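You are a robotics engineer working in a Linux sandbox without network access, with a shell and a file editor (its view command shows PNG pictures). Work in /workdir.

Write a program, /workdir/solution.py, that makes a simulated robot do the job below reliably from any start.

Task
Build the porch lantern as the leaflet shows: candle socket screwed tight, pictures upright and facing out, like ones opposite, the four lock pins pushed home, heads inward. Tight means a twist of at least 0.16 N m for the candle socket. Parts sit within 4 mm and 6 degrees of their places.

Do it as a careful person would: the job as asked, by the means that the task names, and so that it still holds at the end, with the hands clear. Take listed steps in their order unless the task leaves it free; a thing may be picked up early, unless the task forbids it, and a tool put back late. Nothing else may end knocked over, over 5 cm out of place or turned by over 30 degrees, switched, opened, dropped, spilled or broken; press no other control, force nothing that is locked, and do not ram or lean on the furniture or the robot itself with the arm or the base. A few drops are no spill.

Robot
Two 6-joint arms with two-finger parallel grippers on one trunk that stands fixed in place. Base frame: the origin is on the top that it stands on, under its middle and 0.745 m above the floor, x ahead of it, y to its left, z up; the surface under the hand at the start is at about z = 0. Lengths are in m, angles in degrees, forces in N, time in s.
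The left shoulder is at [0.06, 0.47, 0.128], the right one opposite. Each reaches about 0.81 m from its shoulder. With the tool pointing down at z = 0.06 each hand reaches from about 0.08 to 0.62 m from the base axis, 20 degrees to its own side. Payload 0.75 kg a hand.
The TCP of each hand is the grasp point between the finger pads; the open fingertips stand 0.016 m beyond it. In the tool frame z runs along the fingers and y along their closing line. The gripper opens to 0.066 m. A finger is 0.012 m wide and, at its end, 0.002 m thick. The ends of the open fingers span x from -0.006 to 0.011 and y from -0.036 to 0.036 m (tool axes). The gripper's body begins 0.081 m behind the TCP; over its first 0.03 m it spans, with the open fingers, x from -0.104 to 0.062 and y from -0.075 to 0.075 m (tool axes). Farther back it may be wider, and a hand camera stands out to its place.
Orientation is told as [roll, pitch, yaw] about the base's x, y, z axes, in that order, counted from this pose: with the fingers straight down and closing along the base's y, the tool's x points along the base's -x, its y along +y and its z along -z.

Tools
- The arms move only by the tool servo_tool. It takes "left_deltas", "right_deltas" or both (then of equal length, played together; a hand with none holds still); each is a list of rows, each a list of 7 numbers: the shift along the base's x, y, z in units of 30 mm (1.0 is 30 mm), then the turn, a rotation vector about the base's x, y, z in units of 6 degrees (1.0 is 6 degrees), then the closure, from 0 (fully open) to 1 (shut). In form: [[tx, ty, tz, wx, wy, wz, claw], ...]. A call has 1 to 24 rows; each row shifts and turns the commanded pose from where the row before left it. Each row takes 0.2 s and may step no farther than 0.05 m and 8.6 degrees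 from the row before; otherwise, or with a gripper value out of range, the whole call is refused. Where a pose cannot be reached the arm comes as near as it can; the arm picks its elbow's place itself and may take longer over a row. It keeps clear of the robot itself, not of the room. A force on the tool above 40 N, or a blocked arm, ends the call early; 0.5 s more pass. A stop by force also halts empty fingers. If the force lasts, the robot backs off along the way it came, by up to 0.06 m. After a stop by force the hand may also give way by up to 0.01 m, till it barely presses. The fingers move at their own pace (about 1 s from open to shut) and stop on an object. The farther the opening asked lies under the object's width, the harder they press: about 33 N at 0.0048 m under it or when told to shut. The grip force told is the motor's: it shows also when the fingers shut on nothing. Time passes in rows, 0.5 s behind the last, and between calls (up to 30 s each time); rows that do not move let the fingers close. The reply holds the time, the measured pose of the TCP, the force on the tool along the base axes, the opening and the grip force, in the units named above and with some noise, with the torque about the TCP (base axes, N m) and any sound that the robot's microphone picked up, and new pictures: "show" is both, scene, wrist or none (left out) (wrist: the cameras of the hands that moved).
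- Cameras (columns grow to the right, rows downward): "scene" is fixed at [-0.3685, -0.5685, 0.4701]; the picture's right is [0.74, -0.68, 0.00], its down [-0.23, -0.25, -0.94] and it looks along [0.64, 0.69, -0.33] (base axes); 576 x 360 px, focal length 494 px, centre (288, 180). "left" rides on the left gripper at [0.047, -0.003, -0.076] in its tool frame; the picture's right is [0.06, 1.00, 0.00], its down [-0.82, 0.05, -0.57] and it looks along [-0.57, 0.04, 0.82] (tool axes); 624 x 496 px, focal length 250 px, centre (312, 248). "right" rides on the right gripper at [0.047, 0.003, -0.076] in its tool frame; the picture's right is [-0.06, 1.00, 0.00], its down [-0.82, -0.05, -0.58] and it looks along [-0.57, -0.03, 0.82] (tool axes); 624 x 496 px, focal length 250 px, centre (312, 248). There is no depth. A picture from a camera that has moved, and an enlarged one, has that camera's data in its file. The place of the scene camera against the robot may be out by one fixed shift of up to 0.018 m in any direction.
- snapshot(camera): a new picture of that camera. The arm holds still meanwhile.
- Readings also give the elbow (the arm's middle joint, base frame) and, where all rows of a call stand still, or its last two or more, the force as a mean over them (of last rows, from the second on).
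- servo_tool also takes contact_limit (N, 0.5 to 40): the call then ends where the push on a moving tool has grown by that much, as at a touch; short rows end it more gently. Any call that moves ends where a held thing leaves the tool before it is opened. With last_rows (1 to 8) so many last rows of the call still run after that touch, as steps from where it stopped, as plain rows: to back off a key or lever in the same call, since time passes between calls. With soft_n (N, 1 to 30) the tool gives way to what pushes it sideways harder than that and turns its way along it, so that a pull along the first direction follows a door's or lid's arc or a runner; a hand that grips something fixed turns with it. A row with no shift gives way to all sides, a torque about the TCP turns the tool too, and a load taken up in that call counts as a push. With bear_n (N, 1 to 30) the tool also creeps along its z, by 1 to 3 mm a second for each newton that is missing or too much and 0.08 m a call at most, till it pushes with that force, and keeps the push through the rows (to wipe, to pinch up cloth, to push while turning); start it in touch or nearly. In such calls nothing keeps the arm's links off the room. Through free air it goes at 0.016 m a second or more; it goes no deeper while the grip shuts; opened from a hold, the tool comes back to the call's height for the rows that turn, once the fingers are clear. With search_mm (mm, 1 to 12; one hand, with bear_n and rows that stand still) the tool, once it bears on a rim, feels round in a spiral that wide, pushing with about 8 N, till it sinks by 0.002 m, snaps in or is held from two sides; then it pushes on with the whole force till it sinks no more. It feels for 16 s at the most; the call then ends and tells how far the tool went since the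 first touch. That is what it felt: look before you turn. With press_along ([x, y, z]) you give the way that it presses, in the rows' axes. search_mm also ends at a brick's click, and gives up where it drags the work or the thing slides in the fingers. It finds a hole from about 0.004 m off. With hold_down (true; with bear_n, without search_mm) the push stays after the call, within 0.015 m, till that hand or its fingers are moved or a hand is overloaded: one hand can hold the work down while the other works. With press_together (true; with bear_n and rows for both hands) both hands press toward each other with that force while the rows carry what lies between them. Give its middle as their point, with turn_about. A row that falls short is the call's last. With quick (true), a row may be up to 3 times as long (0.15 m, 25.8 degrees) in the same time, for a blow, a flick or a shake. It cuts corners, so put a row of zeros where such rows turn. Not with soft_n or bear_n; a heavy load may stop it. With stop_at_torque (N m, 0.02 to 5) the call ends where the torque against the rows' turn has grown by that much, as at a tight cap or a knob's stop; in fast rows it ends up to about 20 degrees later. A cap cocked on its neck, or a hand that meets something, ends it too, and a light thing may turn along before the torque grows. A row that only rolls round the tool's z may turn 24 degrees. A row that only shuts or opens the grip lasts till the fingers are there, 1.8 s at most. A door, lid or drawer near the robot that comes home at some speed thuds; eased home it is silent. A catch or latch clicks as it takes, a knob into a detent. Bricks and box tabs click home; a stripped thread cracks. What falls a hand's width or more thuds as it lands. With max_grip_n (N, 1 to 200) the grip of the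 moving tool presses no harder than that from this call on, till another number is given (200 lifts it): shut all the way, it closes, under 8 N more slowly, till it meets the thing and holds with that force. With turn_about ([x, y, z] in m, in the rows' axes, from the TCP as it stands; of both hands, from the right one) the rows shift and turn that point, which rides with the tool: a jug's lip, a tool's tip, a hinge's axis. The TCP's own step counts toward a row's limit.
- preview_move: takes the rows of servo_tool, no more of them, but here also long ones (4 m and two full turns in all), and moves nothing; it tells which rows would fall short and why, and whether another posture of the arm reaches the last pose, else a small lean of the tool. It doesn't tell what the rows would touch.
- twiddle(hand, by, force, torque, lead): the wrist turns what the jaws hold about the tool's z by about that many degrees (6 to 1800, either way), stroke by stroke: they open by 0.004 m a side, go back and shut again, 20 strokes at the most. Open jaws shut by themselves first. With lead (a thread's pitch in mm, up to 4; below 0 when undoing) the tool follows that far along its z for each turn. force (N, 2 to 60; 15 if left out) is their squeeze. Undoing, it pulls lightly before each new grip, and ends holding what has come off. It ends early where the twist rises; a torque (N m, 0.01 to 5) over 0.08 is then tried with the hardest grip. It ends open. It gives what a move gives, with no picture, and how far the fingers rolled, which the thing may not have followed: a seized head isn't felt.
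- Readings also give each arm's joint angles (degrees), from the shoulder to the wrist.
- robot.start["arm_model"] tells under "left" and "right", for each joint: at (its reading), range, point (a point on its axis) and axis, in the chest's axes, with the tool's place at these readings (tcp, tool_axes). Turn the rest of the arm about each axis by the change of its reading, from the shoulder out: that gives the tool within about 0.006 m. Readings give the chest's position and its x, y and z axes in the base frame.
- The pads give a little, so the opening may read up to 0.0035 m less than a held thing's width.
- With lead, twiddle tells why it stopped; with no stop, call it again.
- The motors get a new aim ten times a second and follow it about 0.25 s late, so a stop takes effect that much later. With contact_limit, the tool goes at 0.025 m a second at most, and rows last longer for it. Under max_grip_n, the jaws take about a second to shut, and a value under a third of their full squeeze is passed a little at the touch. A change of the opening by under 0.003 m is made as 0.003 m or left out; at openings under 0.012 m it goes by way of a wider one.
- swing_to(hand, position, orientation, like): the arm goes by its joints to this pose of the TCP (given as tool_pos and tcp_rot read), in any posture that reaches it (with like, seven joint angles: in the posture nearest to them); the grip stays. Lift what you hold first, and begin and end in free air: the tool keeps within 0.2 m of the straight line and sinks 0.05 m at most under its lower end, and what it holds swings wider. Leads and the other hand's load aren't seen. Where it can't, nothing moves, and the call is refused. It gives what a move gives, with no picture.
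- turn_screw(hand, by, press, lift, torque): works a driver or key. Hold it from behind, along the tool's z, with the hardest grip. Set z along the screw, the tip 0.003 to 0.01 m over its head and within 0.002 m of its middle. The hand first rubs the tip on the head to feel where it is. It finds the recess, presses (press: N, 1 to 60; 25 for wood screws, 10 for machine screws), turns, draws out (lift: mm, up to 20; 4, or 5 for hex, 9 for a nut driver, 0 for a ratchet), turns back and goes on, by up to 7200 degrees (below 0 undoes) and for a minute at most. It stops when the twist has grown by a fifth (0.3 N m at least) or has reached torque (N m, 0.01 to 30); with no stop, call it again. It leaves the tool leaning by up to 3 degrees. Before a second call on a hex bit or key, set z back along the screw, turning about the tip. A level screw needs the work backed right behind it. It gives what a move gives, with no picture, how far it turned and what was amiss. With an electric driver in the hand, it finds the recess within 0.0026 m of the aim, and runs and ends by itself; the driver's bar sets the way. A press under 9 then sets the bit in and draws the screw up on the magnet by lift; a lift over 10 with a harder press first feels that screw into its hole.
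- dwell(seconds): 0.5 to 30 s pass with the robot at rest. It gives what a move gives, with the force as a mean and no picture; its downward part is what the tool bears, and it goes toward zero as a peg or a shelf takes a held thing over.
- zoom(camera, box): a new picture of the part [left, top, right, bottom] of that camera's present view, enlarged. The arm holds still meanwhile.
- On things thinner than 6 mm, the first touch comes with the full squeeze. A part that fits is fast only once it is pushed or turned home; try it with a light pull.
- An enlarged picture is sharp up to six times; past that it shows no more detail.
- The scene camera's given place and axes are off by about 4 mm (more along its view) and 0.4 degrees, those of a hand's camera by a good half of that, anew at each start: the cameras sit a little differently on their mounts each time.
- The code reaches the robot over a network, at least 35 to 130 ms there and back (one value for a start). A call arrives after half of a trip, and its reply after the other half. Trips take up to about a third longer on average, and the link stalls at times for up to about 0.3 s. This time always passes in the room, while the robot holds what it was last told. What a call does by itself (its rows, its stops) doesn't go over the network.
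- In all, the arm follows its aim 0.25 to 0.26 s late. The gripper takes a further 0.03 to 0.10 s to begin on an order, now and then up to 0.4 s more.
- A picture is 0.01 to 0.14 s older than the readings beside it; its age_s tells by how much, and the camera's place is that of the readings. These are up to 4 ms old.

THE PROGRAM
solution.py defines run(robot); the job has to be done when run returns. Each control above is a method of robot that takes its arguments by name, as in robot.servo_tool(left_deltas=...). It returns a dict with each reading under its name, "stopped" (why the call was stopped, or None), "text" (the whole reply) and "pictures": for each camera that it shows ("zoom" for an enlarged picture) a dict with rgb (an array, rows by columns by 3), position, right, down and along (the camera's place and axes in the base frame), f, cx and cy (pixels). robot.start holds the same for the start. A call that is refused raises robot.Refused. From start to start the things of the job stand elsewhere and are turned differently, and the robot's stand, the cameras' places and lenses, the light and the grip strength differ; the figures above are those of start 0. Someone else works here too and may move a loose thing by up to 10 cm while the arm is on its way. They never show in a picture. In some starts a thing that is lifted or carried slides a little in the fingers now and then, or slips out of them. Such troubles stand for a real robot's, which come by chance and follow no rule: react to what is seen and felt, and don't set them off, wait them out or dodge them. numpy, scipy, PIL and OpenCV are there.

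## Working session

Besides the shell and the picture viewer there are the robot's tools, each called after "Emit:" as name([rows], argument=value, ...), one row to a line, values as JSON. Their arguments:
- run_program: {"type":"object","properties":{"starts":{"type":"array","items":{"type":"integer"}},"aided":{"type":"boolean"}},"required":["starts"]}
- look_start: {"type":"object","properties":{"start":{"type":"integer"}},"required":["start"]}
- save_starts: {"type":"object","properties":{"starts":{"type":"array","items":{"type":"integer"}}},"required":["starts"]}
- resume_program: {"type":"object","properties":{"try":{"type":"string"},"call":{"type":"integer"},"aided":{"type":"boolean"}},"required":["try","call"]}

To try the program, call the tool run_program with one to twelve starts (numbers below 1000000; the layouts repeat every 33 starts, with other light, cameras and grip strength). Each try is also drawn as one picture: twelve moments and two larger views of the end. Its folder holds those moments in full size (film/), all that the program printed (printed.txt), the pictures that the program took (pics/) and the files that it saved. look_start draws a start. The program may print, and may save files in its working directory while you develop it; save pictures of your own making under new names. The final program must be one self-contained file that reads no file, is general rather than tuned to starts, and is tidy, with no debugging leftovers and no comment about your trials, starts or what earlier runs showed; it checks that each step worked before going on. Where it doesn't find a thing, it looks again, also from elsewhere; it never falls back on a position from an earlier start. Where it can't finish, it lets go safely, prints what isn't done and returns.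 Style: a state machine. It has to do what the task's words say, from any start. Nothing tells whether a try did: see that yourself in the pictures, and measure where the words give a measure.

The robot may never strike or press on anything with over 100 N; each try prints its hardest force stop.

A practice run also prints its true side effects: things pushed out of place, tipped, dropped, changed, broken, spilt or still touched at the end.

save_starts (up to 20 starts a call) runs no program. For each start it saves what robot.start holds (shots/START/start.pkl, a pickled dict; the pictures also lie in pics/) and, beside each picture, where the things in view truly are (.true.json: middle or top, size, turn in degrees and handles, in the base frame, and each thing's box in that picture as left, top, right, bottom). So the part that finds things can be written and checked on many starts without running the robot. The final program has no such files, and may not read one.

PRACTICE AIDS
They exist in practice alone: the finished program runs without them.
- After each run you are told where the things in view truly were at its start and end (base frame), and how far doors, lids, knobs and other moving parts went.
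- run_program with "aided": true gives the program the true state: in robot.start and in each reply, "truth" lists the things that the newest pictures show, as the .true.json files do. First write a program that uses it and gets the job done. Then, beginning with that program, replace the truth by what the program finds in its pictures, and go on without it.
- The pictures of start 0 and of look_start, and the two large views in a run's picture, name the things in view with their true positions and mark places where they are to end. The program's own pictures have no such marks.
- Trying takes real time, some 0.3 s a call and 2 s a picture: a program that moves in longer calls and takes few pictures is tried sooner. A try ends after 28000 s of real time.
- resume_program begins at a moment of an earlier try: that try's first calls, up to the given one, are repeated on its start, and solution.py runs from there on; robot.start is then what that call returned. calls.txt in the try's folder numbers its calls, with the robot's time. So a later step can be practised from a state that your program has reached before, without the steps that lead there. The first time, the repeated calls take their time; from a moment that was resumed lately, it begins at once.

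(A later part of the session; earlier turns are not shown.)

```bash
cd /workdir; cat src/d_world.py src/c_vision.py
```

```text
# ---------------------------------------------------------------- the estimate of the world

WORK_AREA = np.array([[-0.06, -0.42], [0.68, 0.74]])
TRUSTED, DOUBTED = 0.75, 0.4


class Node:
    """A frame whose pose on its parent is part of the estimate."""

    def __init__(self, world, parent, local, covariance):
        self.world, self.parent, self.local = world, parent, local
        self.block = world.enrol(self)
        self.forget(covariance)

    def pose(self):
        return self.local if self.parent is None else self.parent.pose() @ self.local

    def own_motion(self):
        return adjoint(self.pose())

    def jacobian(self):
        """The frame's motion in the base frame for a change of each estimated number."""
        result = np.zeros((6, len(self.world.covariance))) if self.parent is None \
            else self.parent.jacobian()
        result[:, self.block] += self.own_motion()
        return result

    def correct(self, step):
        self.local = self.local @ small_pose(step)

    def forget(self, covariance):
        """Drops what is known about the pose and starts anew from a covariance."""
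        self.world.covariance[self.block] = self.world.covariance[:, self.block] = 0
        self.loosen(covariance)

    def loosen(self, covariance):
        self.world.covariance[self.block, self.block] += covariance

    def fade(self, keep, covariance):
        """Lets a passing error decay towards zero and a new one take its place."""
        self.local = blend(np.eye(4), self.local, keep)
        self.world.covariance[self.block] *= keep
        self.world.covariance[:, self.block] *= keep
        self.loosen((1 - keep ** 2) * covariance)


class Linkage(Node):
    """An arm's joints; the estimated numbers are the offsets of their readings."""

    def __init__(self, world, shoulder, covariance):
        super().__init__(world, shoulder, None, covariance)
        self.readings, self.offsets = np.zeros(6), np.zeros(6)

    def pose(self):
        return self.parent.pose() @ forward(self.readings + self.offsets)

    def own_motion(self):
        return adjoint(self.parent.pose()) @ joint_twists(self.readings + self.offsets)

    def correct(self, step):
        self.offsets = self.offsets + step


class Camera(Node):
    """A camera on a hand or in the room."""

    def __init__(self, world, name, parent, local, covariance, data):
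        super().__init__(world, parent, local, covariance)
        self.name, self.lens, self.table_colours = name, Lens(data), []


class Body(Node):
    """A thing on the table, in a holder, in a hand or in the lantern.

    Its agreement is the share of its edges, and of those of its load, that showed in the last pictures.
    """

    def __init__(self, world, name, shape):
        super().__init__(world, None, np.eye(4), np.zeros((6, 6)))
        self.name, self.shape = name, shape
        self.known, self.seat, self.sunk, self.fast = False, None, 0.0, False
        self.kind, self.votes, self.slack, self.last_place = None, np.zeros(4), None, None
        self.agreement, self.origin = TRUSTED, None

    def put(self, parent, where, covariance, slack=None):
        """Sets the body at a pose in the base frame, from now on riding on a parent.

        The slack is the covariance of the shifts that it may make there unnoticed.
        """
        self.parent, self.known, self.slack = parent, True, covariance if slack is None else slack
        self.local = where if parent is None else inverse(parent.pose()) @ where
        self.agreement = TRUSTED
        self.forget(covariance)

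    def root(self):
        """The body on the table, or in a hand, that carries this one."""
        return self.parent.root() if isinstance(self.parent, Body) else self

    def load(self):
        return [body for body in self.world.bodies if body.known and body is not self and body.root() is self]

    def miss(self):
        """Notes that the body did not show, so that it and its carrier are sought."""
        self.agreement = self.root().agreement = 0.0

    def unseat(self):
        if self.seat:
            self.seat.body = None
        self.seat, self.fast, self.sunk = None, False, 0.0

    def lose(self):
        """Notes that the body is no longer where it was."""
        self.unseat()
        self.parent, self.local, self.known, self.last_place = None, self.pose(), False, self.middle()

    def middle(self):
        return apply(self.pose(), self.shape.centre)

    def corners(self):
        return apply(self.pose(), self.shape.corners)


class World:
    """Kalman filter over the calibration of arms and cameras and the poses of all bodies."""

    def __init__(self):
        self.nodes, self.bodies, self.arms = [], [], []
        self.covariance = np.zeros((0, 0))
        self.floor, self.area = 0.0, WORK_AREA.copy()

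    def enrol(self, node):
        self.nodes.append(node)
        self.covariance = np.pad(self.covariance, (0, 6))
        return slice(len(self.covariance) - 6, len(self.covariance))

    def add(self, name, shape):
        self.bodies.append(Body(self, name, shape))
        return self.bodies[-1]

    def sensitivity(self, observer, body):
        """How a body moves against another frame, in its own axes, with each estimated number."""
        return adjoint(inverse(body.pose())) @ (body.jacobian() - observer.jacobian())

    def doubt(self, observer, body):
        rows = self.sensitivity(observer, body)
        return rows @ self.covariance @ rows.T

    def solids(self, skip=()):
        """Pose, shape and owner of everything that takes up room."""
        found = [(body.pose(), body.shape, body) for body in self.bodies if body.known]
        found += [(where, shape, arm) for arm in self.arms for where, shape in arm.solids()]
        found.append((np.eye(4), TRUNK, self))
        return [solid for solid in found if solid[2] not in skip]

    def screen(self, camera, where, skip=()):
        """A test of which points, given in a camera's frame, are hidden from it at a pose."""
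        own = [arm for arm in self.arms if arm.camera is camera]
        view = inverse(where)
        solids = [(view @ frame, shape, 0.5 * MM if isinstance(owner, Body) else 3 * MM)
                  for frame, shape, owner in self.solids([*skip, *own])]
        solids += [(inverse(camera.local) @ frame, FINGER, 2.5 * MM)
                   for arm in own for frame in finger_poses(arm.opening)]
        centres = np.array([apply(frame, shape.centre) for frame, shape, _ in solids])
        radii = np.array([shape.radius + margin for _, shape, margin in solids])

        def hidden(points):
            result = np.zeros(len(points), bool)
            share = np.clip(centres @ points.T / (points ** 2).sum(1), 0, 1)
            near = norm(centres[:, None] - share[..., None] * points, axis=2) < radii[:, None]
            for index in np.flatnonzero(near.any(1)):
                frame, shape, margin = solids[index]
                back, some = inverse(frame), near[index] & ~result
                result[some] = shape.blocks(apply(back, points[some]), back[:3, 3], margin)
            return result
        return hidden

    def fit(self, picture, body, pinned=None, slack=0):
        """Fits a body near its expected place; `pinned` says to how many pixels that is right."""
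        camera = picture.camera.pose()
        screen = self.screen(picture.camera, camera, [body])
        expected, covariance = inverse(camera) @ body.pose(), self.doubt(picture.camera, body)
        return fit_shape(picture, body.shape, expected, covariance + slack,
                         lambda points, relative: screen(apply(relative, points)), pinned)

    def absorb(self, camera, body, fit):
        """Corrects the whole estimate with one fit."""
        damping = np.linalg.inv(np.eye(6) + fit.information @ spread(0.12, 0.08))
        information, gradient = damping @ fit.information, damping @ fit.gradient
        total = np.zeros(len(self.covariance))
        for _ in range(4):
            rows = self.sensitivity(camera, body)
            miss = difference(inverse(camera.pose()) @ body.pose(), fit.relative)
            shared = self.covariance @ rows.T
            gain = shared @ np.linalg.inv(np.eye(6) + information @ rows @ shared)
            step = gain @ (information @ (miss + rows @ total) + gradient) - total
            total += step
            for node in self.nodes:
                node.correct(step[node.block])
            if np.abs(step).max() < 2e-3:
                break
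        self.covariance -= gain @ information @ shared.T
        self.covariance = (self.covariance + self.covariance.T) / 2

    def measure(self, picture, bodies, watched):
        """Fits bodies in a picture, one after another; gives the fit of each that shows.

        A watched body that fits badly is sought within its slack.
        """
        fits = {}
        for body in bodies:
            fit = self.fit(picture, body) if body.known else None
            if fit and body in watched and (fit.support < 0.75 or fit.surprise > 4):
                wide = self.fit(picture, body, slack=body.slack)
                if wide and wide.good and wide.count > 25 and wide.merit > max(fit.merit + 0.1, 0.55):
                    body.loosen(body.slack)
                    fit = wide
            if fit:
                fits[body], root = fit, body.root()
                if root.parent is None:
                    root.agreement += (fit.support - root.agreement) * fit.count / (fit.count + 80)
                if fit.good:
                    self.absorb(picture.camera, body, fit)
        return fits


# ---------------------------------------------------------------- pictures

BINS = 8
OPPONENT = np.array([[1 / 3, 1 / 3, 1 / 3], [1.2, -1.2, 0], [0.5, 0.5, -1]], np.float32)


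class Lens:
    """The pinhole model of a picture."""

    def __init__(self, data):
        self.focal = data['f']
        self.centre = np.array([data['cx'], data['cy']]) - 0.5
        self.size = np.array(np.shape(data['rgb'])[1::-1])

    def project(self, points):
        """Pixels of points in the camera's frame; points behind it land far outside."""
        depth = points[..., 2:]
        pixels = points[..., :2] / np.maximum(depth, 0.005) * self.focal + self.centre
        return np.where(depth > 0.005, pixels, -1e4)

    def contains(self, pixels, border=3):
        return ((pixels > border) & (pixels < self.size - 1 - border)).all(-1)


class Picture(Lens):
    """One camera picture with the edge measurements that are made in it."""

    def __init__(self, data, camera=None):
        super().__init__(data)
        self.camera, self.rgb, self.maps = camera, np.asarray(data['rgb'])[..., :3], {}
        self.channels = cv2.GaussianBlur(self.rgb.astype(np.float32), (0, 0), 0.7) @ OPPONENT.T

    def edge_map(self, level):
        """Edge strength by direction, pooled over blocks of `level` pixels."""
        if 0 not in self.maps:
            dx, dy = (cv2.Sobel(self.channels, -1, *order) / 4 for order in ((1, 0), (0, 1)))
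            xx, yy, xy = (dx * dx).sum(2), (dy * dy).sum(2), (dx * dy).sum(2)
            light = cv2.blur(self.channels[..., 0], (5, 5)) + 25
            strength = np.clip((np.sqrt(xx + yy) / light - 0.03) / 0.15, 0, 1)
            angle = np.arctan2(2 * xy, xx - yy) / 2
            self.maps[0] = [strength * np.cos(angle - np.float32(k * np.pi / BINS)) ** 12
                            for k in range(BINS)]
        if level not in self.maps:
            layers = []
            for layer in self.maps[0]:
                layer = cv2.dilate(layer, np.ones((level | 1, level | 1)))
                layer = cv2.resize(layer, None, fx=1 / level, fy=1 / level,
                                   interpolation=cv2.INTER_AREA)
                layer = cv2.GaussianBlur(layer, (0, 0), 1.2) - 0.7 * cv2.blur(layer, (11, 11))
                layers.append(np.pad(layer, 1))
            self.maps[level] = np.array(layers)
        return self.maps[level]

    def edge_score(self, pixels, normals, level):
        """How well an edge of the given direction shows at each pixel."""
        layers = self.edge_map(level)
        bins = np.round(np.arctan2(normals[..., 1], normals[..., 0]) / np.pi * BINS).astype(int)
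        cells = np.clip((pixels + 0.5) / level + 1, 0, np.array(layers.shape[:0:-1]) - 1).astype(int)
        return layers[bins % BINS, cells[..., 1], cells[..., 0]]

    def edges_near(self, pixels, normals, reach):
        """Offsets and strengths of the edges met along each normal."""
        steps = np.arange(-np.ceil(reach) - 2, np.ceil(reach) + 2.1, 0.5)
        tangents = normals[:, ::-1] * [1, -1]
        rows = []
        for side in (-2, -1, 0, 1, 2):
            grid = (pixels + side * tangents)[:, None] + normals[:, None] * steps[:, None]
            rows.append(cv2.remap(self.channels, grid.astype(np.float32), None, cv2.INTER_CUBIC,
                                  borderMode=cv2.BORDER_REPLICATE))
        profile = np.mean(rows, 0)
        slope = norm(profile[:, 4:] - profile[:, :-4], axis=2)
        slant = norm((rows[3] + rows[4] - rows[0] - rows[1])[:, 3:-3] / 3, axis=2)
        light = (profile[:, 5:-1, 0] + profile[:, 1:-5, 0]) / 2 + 25
        before, middle, after = slope[:, :-2], slope[:, 1:-1], slope[:, 2:]
        peak = (middle > before) & (middle >= after)
        offsets = steps[3:-3] + 0.25 * (before - after) / np.minimum(before - 2 * middle + after, -1e-6)
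        strength = np.clip(((middle - slant) / light - 0.02) / 0.06, 0, 1)
        return np.where(peak, offsets, 0), strength * peak


class EdgeSamples:
    """Points on the visible edges of a shape, and how they move in the picture with its pose."""

    def __init__(self, picture, shape, relative, hidden):
        eye = inverse(relative)[:3, 3]
        lines = shape.contours(eye)
        length = norm(lines[:, 1] - lines[:, 0], axis=1)
        depth = np.maximum(apply(relative, lines)[..., 2].mean(1), 0.04)
        ends = picture.project(apply(relative, lines))
        span = np.minimum(norm(ends[:, 1] - ends[:, 0], axis=1), length / depth * picture.focal)
        points, index = along(lines, span / 6)
        keep = picture.contains(picture.project(apply(relative, points)))
        keep[keep] = ~(shape.blocks(points[keep], eye, -0.2 * MM) | hidden(points[keep]))
        self.points, index = points[keep], index[keep]
        self.repeats = np.maximum(np.round(span / 6) * np.clip(10 * MM / length, 1 / 3, None), 1)[index]
        seen = apply(relative, self.points)
        self.pixels = picture.project(seen)
        self.scale = picture.focal / seen[:, 2]
        rays = np.zeros((len(seen), 2, 3))
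        rays[:, 0, 0] = rays[:, 1, 1] = 1
        rays[:, :, 2] = -seen[:, :2] / seen[:, 2:]
        shifts = rays @ relative[:3, :3] * self.scale[:, None, None]
        self.motion = np.concatenate([shifts, np.cross(self.points[:, None], shifts)], axis=2)
        tangents = (shifts @ (lines[index, 1] - lines[index, 0])[..., None])[..., 0]
        self.normals = tangents[:, ::-1] * [1, -1] / (norm(tangents, axis=1, keepdims=True) + 1e-12)
        self.across = (self.normals[:, None] @ self.motion)[:, 0]

    def __len__(self):
        return len(self.points)

    def doubt(self, covariance):
        """Typical standard deviation of the edges' places, in pixels."""
        return np.sqrt(np.percentile(((self.across @ covariance) * self.across).sum(1), 80))


class Fit:
    """A shape's pose in a camera's frame, found from the edges near a first guess."""

    def __init__(self, picture, shape, expected, covariance, hidden, guess):
        self.relative, self.support, self.count, self.merit = guess, 0.0, 0, -np.inf
        stiffness = np.linalg.inv(covariance + spread(0.05, 0.02))
        for widths in ((3, 2.2, 1.6, 1.2, 1), (1.4, 1, 1)):
            samples = EdgeSamples(picture, shape, self.relative, lambda p: hidden(p, self.relative))
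            if len(samples) < 10:
                return
            tolerance = np.hypot(0.6, 0.2 * MM * samples.scale)
            variance = 0.4 ** 2 + (0.2 * MM * samples.scale) ** 2 * samples.repeats
            offsets, strength = picture.edges_near(samples.pixels, samples.normals,
                                                   min(2.5 * widths[0] * tolerance.max(), 14))
            pull, step = stiffness @ difference(self.relative, expected), np.zeros(6)
            for width in widths:
                miss = (offsets - (samples.across @ step)[:, None]) / (width * tolerance[:, None])
                match = strength * np.exp(-miss ** 2 / 2)
                total = match.sum(1) + 1e-9
                weighted = samples.across.T * (total / (total + 0.3) / variance)
                self.information = weighted @ samples.across
                self.gradient = weighted @ ((match * offsets).sum(1) / total)
                step = np.linalg.solve(self.information + stiffness, self.gradient + pull)
            self.gradient = self.gradient - self.information @ step
            self.relative = self.relative @ small_pose(step)
        self.samples, self.matches = samples, match.max(1)
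        self.support, self.count = self.matches.mean(), len(samples)
        offset = difference(expected, self.relative)
        self.surprise = np.sqrt(offset @ stiffness @ offset)
        self.merit = self.support - 0.008 * self.surprise ** 2
        self.good = self.support > 0.45 + 2 / self.count and self.surprise < 6


def first_guesses(picture, samples, covariance, count=3):
    """Pose offsets within a covariance at which the edges match best, coarse to fine."""
    doubt = samples.doubt(covariance)
    if doubt < 1.5:
        return []
    some = np.linspace(0, len(samples) - 1, min(len(samples), 140)).astype(int)
    pixels, normals = samples.pixels[some], samples.normals[some]
    motion, across = samples.motion[some], samples.across[some]
    root = np.linalg.cholesky(covariance + spread(0.01, 0.01))
    gains, axes = np.linalg.eigh((across @ root).T @ (across @ root) / len(some))
    draws = RANDOM.normal(size=(2500, 6)) * 1.3
    levels = [level for level in (8, 4, 2) if doubt > 2.5 * level or level == 2] + [2, 1]
    for level in levels:
        moved = pixels + (motion @ (root @ draws.T)).transpose(2, 0, 1)
        score = picture.edge_score(moved, normals, level).mean(1) - 0.002 * (draws ** 2).sum(1)
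        order = np.argsort(-score)[:400]
        places, leaders = draws[order] @ (across @ root).T, []
        free = np.ones(len(order), bool)
        while free.any() and len(leaders) < 12:
            first = free.argmax()
            leaders.append(draws[order[first]])
            free &= np.sqrt(((places - places[first]) ** 2).mean(1)) > 1.5 * level
        jitter = np.minimum(0.6, 0.8 * level / np.sqrt(np.maximum(gains, 1e-9)))
        draws = np.repeat(leaders, 100, axis=0)
        draws += RANDOM.normal(size=draws.shape) * jitter @ axes.T * RANDOM.random((len(draws), 1))
    return [root @ leader for leader in leaders[:count]]


def fit_shape(picture, shape, expected, covariance, hidden, pinned=None):
    """The best fit of a shape near its expected pose, or None where too little of it shows."""
    samples = EdgeSamples(picture, shape, expected, lambda points: hidden(points, expected))
    if len(samples) < 10:
        return None
    if pinned:
        hold = samples.across.T @ samples.across / len(samples) * 4 / pinned ** 2
        covariance = np.linalg.inv(np.linalg.inv(covariance + spread(0.05, 0.02)) + hold)
    guesses = [np.zeros(6)] + first_guesses(picture, samples, covariance)
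    fits = [Fit(picture, shape, expected, covariance, hidden, expected @ small_pose(guess))
            for guess in guesses]
    best = max(fits, key=lambda fit: fit.merit)
    return best if best.count else None
```

```bash
cd /workdir; cat src/a_base.py src/b_shapes.py
```

```text
"""Builds the porch lantern with two arms.

The program keeps one estimate of both arms' calibration and of the pose of every part, and
improves it by fitting edge models of the parts to each picture. A state machine works through
the leaflet; every state checks its result by sight and touch before the next one begins.
"""
import contextlib
import itertools

import cv2
import numpy as np
from scipy.sparse.csgraph import dijkstra
from scipy.spatial import ConvexHull
from scipy.spatial.transform import Rotation

MM = 0.001
DEG = np.pi / 180
UP = np.array([0.0, 0.0, 1.0])
TOOL_DOWN = np.diag([-1.0, 1.0, -1.0])
RANDOM = np.random.default_rng(0)
norm = np.linalg.norm


class StepFailed(Exception):
    """A step did not give the result that it was meant to give."""


class Refusal(StepFailed):
    """The robot did not take a call, and nothing moved."""


# ---------------------------------------------------------------- poses

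def rot_x(angle):
    c, s = np.cos(angle), np.sin(angle)
    return np.array([[1, 0, 0], [0, c, -s], [0, s, c]])


def rot_y(angle):
    c, s = np.cos(angle), np.sin(angle)
    return np.array([[c, 0, s], [0, 1, 0], [-s, 0, c]])


def rot_z(angle):
    c, s = np.cos(angle), np.sin(angle)
    return np.array([[c, -s, 0], [s, c, 0], [0, 0, 1]])


def turn(vector):
    """Rotation matrix of a rotation vector."""
    return cv2.Rodrigues(np.array(vector, float))[0]


def turn_vector(matrix):
    """Rotation vector of a rotation or a pose."""
    return Rotation.from_matrix(matrix[:3, :3]).as_rotvec()


def pose(position=(0, 0, 0), rotation=None):
    result = np.eye(4)
    result[:3, 3] = position
    if rotation is not None:
        result[:3, :3] = rotation
    return result


def inverse(frame):
    return pose(-frame[:3, :3].T @ frame[:3, 3], frame[:3, :3].T)


def apply(frame, points):
    return np.asarray(points) @ frame[:3, :3].T + frame[:3, 3]


def raised(frame, height):
    return pose(UP * height) @ frame


def small_pose(step):
    """Pose of a six-vector: a shift and a rotation vector."""
    return pose(step[:3], turn(step[3:]))


def difference(start, end):
    """Six-vector that leads from one pose to another, in the axes of the first."""
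    between = inverse(start) @ end
    return np.r_[between[:3, 3], turn_vector(between)]


def blend(start, end, share):
    return start @ small_pose(difference(start, end) * share)


def adjoint(frame):
    """Takes a small motion in a frame's own axes to the axes of its parent."""
    (x, y, z), rotation = frame[:3, 3], frame[:3, :3]
    result = np.zeros((6, 6))
    result[:3, :3] = result[3:, 3:] = rotation
    result[:3, 3:] = np.array([[0, -z, y], [z, 0, -x], [-y, x, 0]]) @ rotation
    return result


def shortened(vector, amount):
    return vector * max(0, 1 - amount / (norm(vector) + 1e-9))


def limited(vector, length):
    return vector - shortened(vector, length)


def spread(shift, angle):
    """Covariance of a pose from its standard deviations in mm and degrees."""
    return np.diag(np.r_[np.ones(3) * shift * MM, np.ones(3) * angle * DEG] ** 2)


def yaw_of(frame):
    return np.arctan2(frame[1, 0], frame[0, 0])


def tilt_of(frame):
    return np.arccos(np.clip(frame[2, 2], -1, 1))


def tool_rotation(heading, lean, spin=0.0):
    """Tool that points down, leaned towards a heading and spun about its own axis."""
    return rot_z(heading) @ rot_y(-lean) @ TOOL_DOWN @ rot_z(spin)


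# ---------------------------------------------------------------- arm kinematics

UPPER_ARM = np.array([0.06, 0.0, 0.3])
UPPER, CRANK = norm(UPPER_ARM), np.arctan2(UPPER_ARM[0], UPPER_ARM[2])
FOREARM = 0.3
HAND = 0.1997
STRETCH = 0.601
JOINT_LOW = np.array([-150, -100, 14, -168, 9, -168]) * DEG
JOINT_HIGH = np.array([150, 68, 152, 168, 125, 168]) * DEG
JOINT_STOPS = np.array([[-172, -103, 13, -174, 3, -174], [172, 69.8, 156, 174, 125.8, 174]]) * DEG


def links(joints):
    """Poses of the upper arm, the forearm and the tool, seen from the shoulder."""
    upper = rot_z(joints[0]) @ rot_y(joints[1])
    fore = upper @ rot_y(joints[2])
    hand = fore @ rot_z(joints[3]) @ rot_y(joints[4]) @ rot_z(joints[5])
    elbow = upper @ UPPER_ARM
    tool = elbow + fore[:, 2] * FOREARM + hand[:, 2] * HAND
    return pose(rotation=upper), pose(elbow, fore), pose(tool, hand)


def forward(joints):
    return links(joints)[2]


def joint_twists(joints):
    """The tool's motion about the shoulder for a unit turn of each joint."""
    upper, fore, tool = links(joints)
    wrist = tool[:3, 3] - HAND * tool[:3, 2]
    points = np.array([upper[:3, 3], upper[:3, 3], fore[:3, 3], wrist, wrist, wrist])
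    axes = np.array([UP, upper[:3, 1], upper[:3, 1], fore[:3, 2],
                     fore[:3, :3] @ rot_z(joints[3])[:, 1], tool[:3, 2]])
    return np.vstack([np.cross(points, axes).T, axes.T])


def solve_joints(tools):
    """Joint angles for tool poses seen from the shoulder; beyond reach the arm is stretched."""
    x, y, z = np.moveaxis(tools[..., :3, 3] - HAND * tools[..., :3, 2], -1, 0)
    cosine = (x * x + y * y + z * z - UPPER ** 2 - FOREARM ** 2) / (2 * UPPER * FOREARM)
    bend, waist = np.arccos(np.clip(cosine, -1, 1)), np.arctan2(y, x)
    slope = np.arctan2(np.hypot(x, y), z) - np.arctan2(FOREARM * np.sin(bend), UPPER + FOREARM * np.cos(bend))
    first, second, third = np.moveaxis(tools[..., :3, :3], (-2, -1), (0, 1))
    ahead, left = np.cos(waist) * first + np.sin(waist) * second, np.cos(waist) * second - np.sin(waist) * first
    c, s = np.cos(slope + bend), np.sin(slope + bend)
    down, outward = c * ahead - s * third, s * ahead + c * third
    return np.stack([waist, slope - CRANK, bend + CRANK, np.arctan2(left[2], down[2]),
                     np.arctan2(np.hypot(left[2], down[2]), outward[2]), np.arctan2(outward[1], -outward[0])], -1)


# ---------------------------------------------------------------- shapes (lengths in mm)

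def rectangle(half_x, half_y, z, x=0.0, y=0.0):
    return np.array([(x + a * half_x, y + b * half_y, z)
                     for a, b in ((-1, -1), (1, -1), (1, 1), (-1, 1))], float)


def circle(radius, z, corners=32):
    angles = np.arange(corners) * 2 * np.pi / corners
    return np.c_[radius * np.cos(angles), radius * np.sin(angles), np.full(corners, z)]


def box(half_x, half_y, low, high, x=0.0, y=0.0):
    return np.r_[rectangle(half_x, half_y, low, x, y), rectangle(half_x, half_y, high, x, y)]


def drum(radius, low, high):
    return np.r_[circle(radius, low, 12), circle(radius, high, 12)]


def outline(corners):
    return list(zip(corners, np.roll(corners, -1, axis=0)))


def uprights(corners):
    return list(zip(*np.split(corners, 2)))


def wires(corners):
    low, high = np.split(corners, 2)
    return outline(low) + outline(high) + uprights(corners)


def along(edges, spacing):
    """Points spread over line segments, with the index of the segment of each."""
    counts = np.maximum(np.round(spacing), 1).astype(int)
    index = np.repeat(np.arange(len(edges)), counts)
    share = (np.arange(len(index)) - (np.cumsum(counts) - counts)[index] + 0.5) / counts[index]
    return edges[index, 0] + (edges[index, 1] - edges[index, 0]) * share[:, None], index


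class Shape:
    """Convex solids for collisions and sight lines, and the edges that show in a picture.

    A solid is given by its corners, a tube by its radius and the heights of its ends.
    """

    def __init__(self, solids, edges=(), tubes=(), symmetry=1, grain=6):
        self.solids, self.symmetry = solids, symmetry
        self.edges = np.array(edges, float).reshape(-1, 2, 3) * MM
        self.tubes = np.array(tubes, float).reshape(-1, 3) * MM
        self.corners = np.vstack(solids) * MM
        self.centre = (self.corners.min(0) + self.corners.max(0)) / 2
        self.half = self.corners.max(0) - self.centre
        self.radius = norm(self.corners - self.centre, axis=1).max()
        hulls = [ConvexHull(np.array(solid) * MM) for solid in solids]
        planes = [np.unique(hull.equations.round(7), axis=0) for hull in hulls]
        most = max(len(faces) for faces in planes)
        self.planes = np.array([np.resize(faces, (most, 4)) for faces in planes])
        sides = np.vstack([hull.points[hull.simplices[:, pair]]
                           for hull in hulls for pair in ([0, 1], [1, 2], [0, 2])])
        points, _ = along(sides, norm(sides[:, 1] - sides[:, 0], axis=1) / (grain * MM / 2))
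        faces = [np.array([(a, b, 1 - a - b) for a in shares for b in shares if a + b < 1]) @ triangle
                 for hull in hulls for triangle in hull.points[hull.simplices]
                 for shares in [np.arange(0.1, 1, min(0.02 / np.ptp(triangle, axis=0).max(), 1))]]
        points = np.vstack([self.corners, points, *faces])
        _, first = np.unique(np.round(points / (grain * MM)), axis=0, return_index=True)
        self.skin = points[np.union1d(first, np.arange(len(self.corners)))]

    def distance(self, points):
        """Lower bound of each point's distance from the shape; negative inside."""
        return (self.planes[..., :3] @ points.T + self.planes[..., 3:]).max(1).min(0)

    def blocks(self, points, eye, margin):
        """Which of the points the shape, grown by a margin, hides from an eye."""
        start = self.planes[..., :3] @ points.T + self.planes[..., 3:] - margin
        slope = self.planes[..., :3] @ (eye - points).T
        crossing = -start / np.where(np.abs(slope) < 1e-12, 1e-12, slope)
        enter = np.where(slope < 0, crossing, 0).max(1).clip(0)
        leave = np.where(slope >= 0, crossing, 1).min(1).clip(None, 1)
        return (leave > enter).any(0)

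    def contours(self, eye):
        """The edges, with the outlines of the tubes as an eye sees them."""
        lines = [self.edges]
        for radius, low, high in self.tubes:
            half = np.arccos(min(radius / max(np.hypot(eye[0], eye[1]), 1e-6), 1))
            for angle in np.arctan2(eye[1], eye[0]) + np.array([-half, half]):
                x, y = radius * np.cos(angle), radius * np.sin(angle)
                lines.append([[(x, y, low), (x, y, high)]])
        return np.concatenate(lines)


PITCH = 60
BASE_TOP = 34
STUD_TOP = 42
POST_FOOT = 22
POST_BODY = 140
POST_TOP = 171
FRAME_THICKNESS = 12
PANEL_HALF_WIDTH = 53
PANEL_HEIGHT = 139
SOCKET_HEIGHT = 30
SOCKET_FLOOR = 15
POST_PLACES = rectangle(32.5, 32.5, 31)
RACK_SLOTS = (-66, -22, 22, 66)
RACK_FLOOR = 8
CORNERS = ((-PITCH, -PITCH), (PITCH, -PITCH), (PITCH, PITCH), (-PITCH, PITCH))


def base_shape(half=80, low=10.5, mortise=6.9, stud=4):
    plate = box(half, half, low, BASE_TOP)
    edges = wires(plate) + outline(circle(stud - 1, STUD_TOP, 12))
    for x, y in CORNERS:
        edges += outline(rectangle(mortise, mortise, BASE_TOP, x, y))
    return Shape([plate, box(half - 6, half - 6, 0, low), drum(stud, BASE_TOP, STUD_TOP)], edges,
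                 [(stud, BASE_TOP, STUD_TOP - 1)], 4)


def post_shape(half=10.85, body=POST_BODY, top=POST_TOP, foot=POST_FOOT, tenon=6, groove=3.3,
               bevel=1.5, hole=3, hole_low=12, hole_high=19):
    """Origin at the lower shoulder; grooves on the +x and +y faces, pin hole along x."""
    shaft = box(half, half, 0, body)
    head, heel = box(tenon, tenon, body, top - 2), box(tenon, tenon, 2 - foot, 0)
    edges = wires(shaft) + uprights(head) + uprights(heel)
    edges += outline(rectangle(tenon - bevel, tenon - bevel, top))
    edges += outline(rectangle(tenon - bevel, tenon - bevel, -foot))
    for side in (-1, 1):
        edges += [((half, side * groove, 0), (half, side * groove, body)),
                  ((side * groove, half, 0), (side * groove, half, body))]
        window = rectangle((hole_high - hole_low) / 2, hole, side * tenon,
                           body + (hole_low + hole_high) / 2)
        edges += outline(window[:, ::-1])
    tips = [np.r_[block, rectangle(tenon - bevel, tenon - bevel, z)]
            for block, z in ((head, top), (heel, -foot))]
    return Shape([shaft] + tips, edges, grain=5)


def panel_shape(half=PANEL_HALF_WIDTH, thick=2.5, height=PANEL_HEIGHT, stile=8.9, rail=9.7):
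    """Origin in the middle of the lower edge; the picture faces -y."""
    slab = box(half, thick, 0, height)
    window = rectangle(half - stile, height / 2 - rail, -thick, y=height / 2)
    return Shape([slab], wires(slab) + outline(window[:, [0, 2, 1]]))


def frame_shape(half=76, thick=FRAME_THICKNESS, hole=6.6, window=46, bar=12, bow=22, top=44):
    """Origin in the middle of the underside; the handle runs along x."""
    edges = wires(box(half, half, 0, thick))
    for x, y in CORNERS:
        edges += outline(rectangle(hole, hole, thick, x, y))
    for side in (-1, 1):
        edges += outline(rectangle(window, (window - bar) / 2, thick, y=side * (window + bar) / 2))
    handle = [box(bow + 3, 3, top - 6, top)] + [box(3, 3, thick, top, x) for x in (-bow, bow)]
    rim, middle = (half - window) / 2, (half + window) / 2
    bars = [box(half, bar, 0, thick)] + [box(half, rim, 0, thick, y=y) for y in (-middle, middle)]
    bars += [box(rim, half, 0, thick, x) for x in (-middle, middle)]
    return Shape(bars + handle, edges, symmetry=2)


def socket_shape(radius=21, lip=19, bore=17.75, sunk=28.8, neck=12.2, low=13):
    edges = outline(circle(radius, SOCKET_HEIGHT)) + outline(circle(lip, SOCKET_HEIGHT))
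    edges += outline(circle(bore, sunk)) + outline(circle(radius, low)) + outline(circle(neck, 0, 24))
    return Shape([drum(radius, low, sunk), drum(neck, 0, low)], edges,
                 [(radius, low, SOCKET_HEIGHT), (neck, 0, low)], 0)


def candle_shape(radius=17, low=1.5, high=51.5, rim=15.9, top=53):
    edges = outline(circle(radius, low)) + outline(circle(rim, top))
    body = np.r_[drum(radius, low, high), circle(rim, top, 12), circle(rim, 0, 12)]
    return Shape([body, drum(3.5, top, 73)], edges, [(radius, low, high)], 0)


def pin_shape(back=13.8, half=5.9, height=15.9, shank=2.7, high=6, taper=22, tip=1.6, tip_low=1,
              tip_high=4.2):
    """Origin on the ground under the front of the head; the tip points along +x."""
    head = box(back / 2, half, 0, height, -back / 2)
    stem = box(taper / 2, shank, 0, high, taper / 2)
    point = np.array([(26, -tip, tip_low), (26, tip, tip_low), (26, -tip, tip_high), (26, tip, tip_high)])
    edges = wires(head) + [stem[pair] for pair in ([0, 1], [3, 2], [4, 5], [7, 6])]
    edges += list(zip(stem[[1, 2, 5, 6]], point)) + outline(point[[0, 1, 3, 2]])
    return Shape([head, np.r_[stem, point]], edges, grain=4)


def holder_shape(half_x, half_y, height, symmetry, holes):
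    block = box(half_x, half_y, 0, height)
    return Shape([block], wires(block) + [edge for hole in holes for edge in outline(hole)],
                 symmetry=symmetry, grain=8)


def on_leaflet(across, up):
    """Points of the leaflet, which leans back from the middle of its lower edge."""
    return np.array([(v * np.sin(30.5 * DEG), u, v * np.cos(30.5 * DEG)) for v in up for u in across])


def leaflet_shape(half=212, height=306):
    sheet = on_leaflet((-half, half), (0, height))
    return Shape([np.r_[sheet, sheet + (4, 0, 0)]], outline(sheet[[0, 1, 3, 2]]), grain=20)


BASE, POST, PANEL, FRAME = base_shape(), post_shape(), panel_shape(), frame_shape()
SOCKET, CANDLE, PIN, LEAFLET = socket_shape(), candle_shape(), pin_shape(), leaflet_shape()
POST_HOLDER = holder_shape(56, 56, 31, 4, [rectangle(6.6, 6.6, 31, x, y) for x, y, _ in POST_PLACES])
LANTERN = Shape([box(80, 80, 0, BASE_TOP + POST_TOP)], grain=10)
PANEL_HOLDER = holder_shape(62, 82, 26, 2, [rectangle(54, 3.1, 26, y=y) for y in RACK_SLOTS])

FINGER = Shape([np.r_[rectangle(6, 1, 16, 2.5, 1), rectangle(29, 12, -45, 2.5, 15),
                      rectangle(29, 12.5, -58, 2.5, 16), rectangle(22, 12, -78, 2.5, 16)]], grain=5)
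PALM = Shape([box(30, 76, -108, -77), box(30, 24, -140, -84, -87), box(22, 14, -96, -70, 44),
              box(50, 30, -135, -85, -15), drum(55, -178, -130), drum(42, -235, -178)], grain=12)
FOREARM_LINK = Shape([box(28, 32, -30, 300)], grain=20)
UPPER_LINK = Shape([np.r_[box(30, 40, -30, 300), box(30, 40, 270, 330, 60)]], grain=25)
PEDESTAL = Shape([drum(75, -128, -45), drum(55, -45, 30)], grain=15)
TRUNK = Shape([drum(48, 0, 50), drum(41, 0, 600) @ rot_y(25 * DEG) + (0, 0, 50)], grain=20)


def finger_poses(opening):
    """The two fingers in the tool's frame; one is the mirror image of the other."""
    return [pose((0, side * opening / 2, 0), np.diag([1.0, side, 1.0])) for side in (1, -1)]
```

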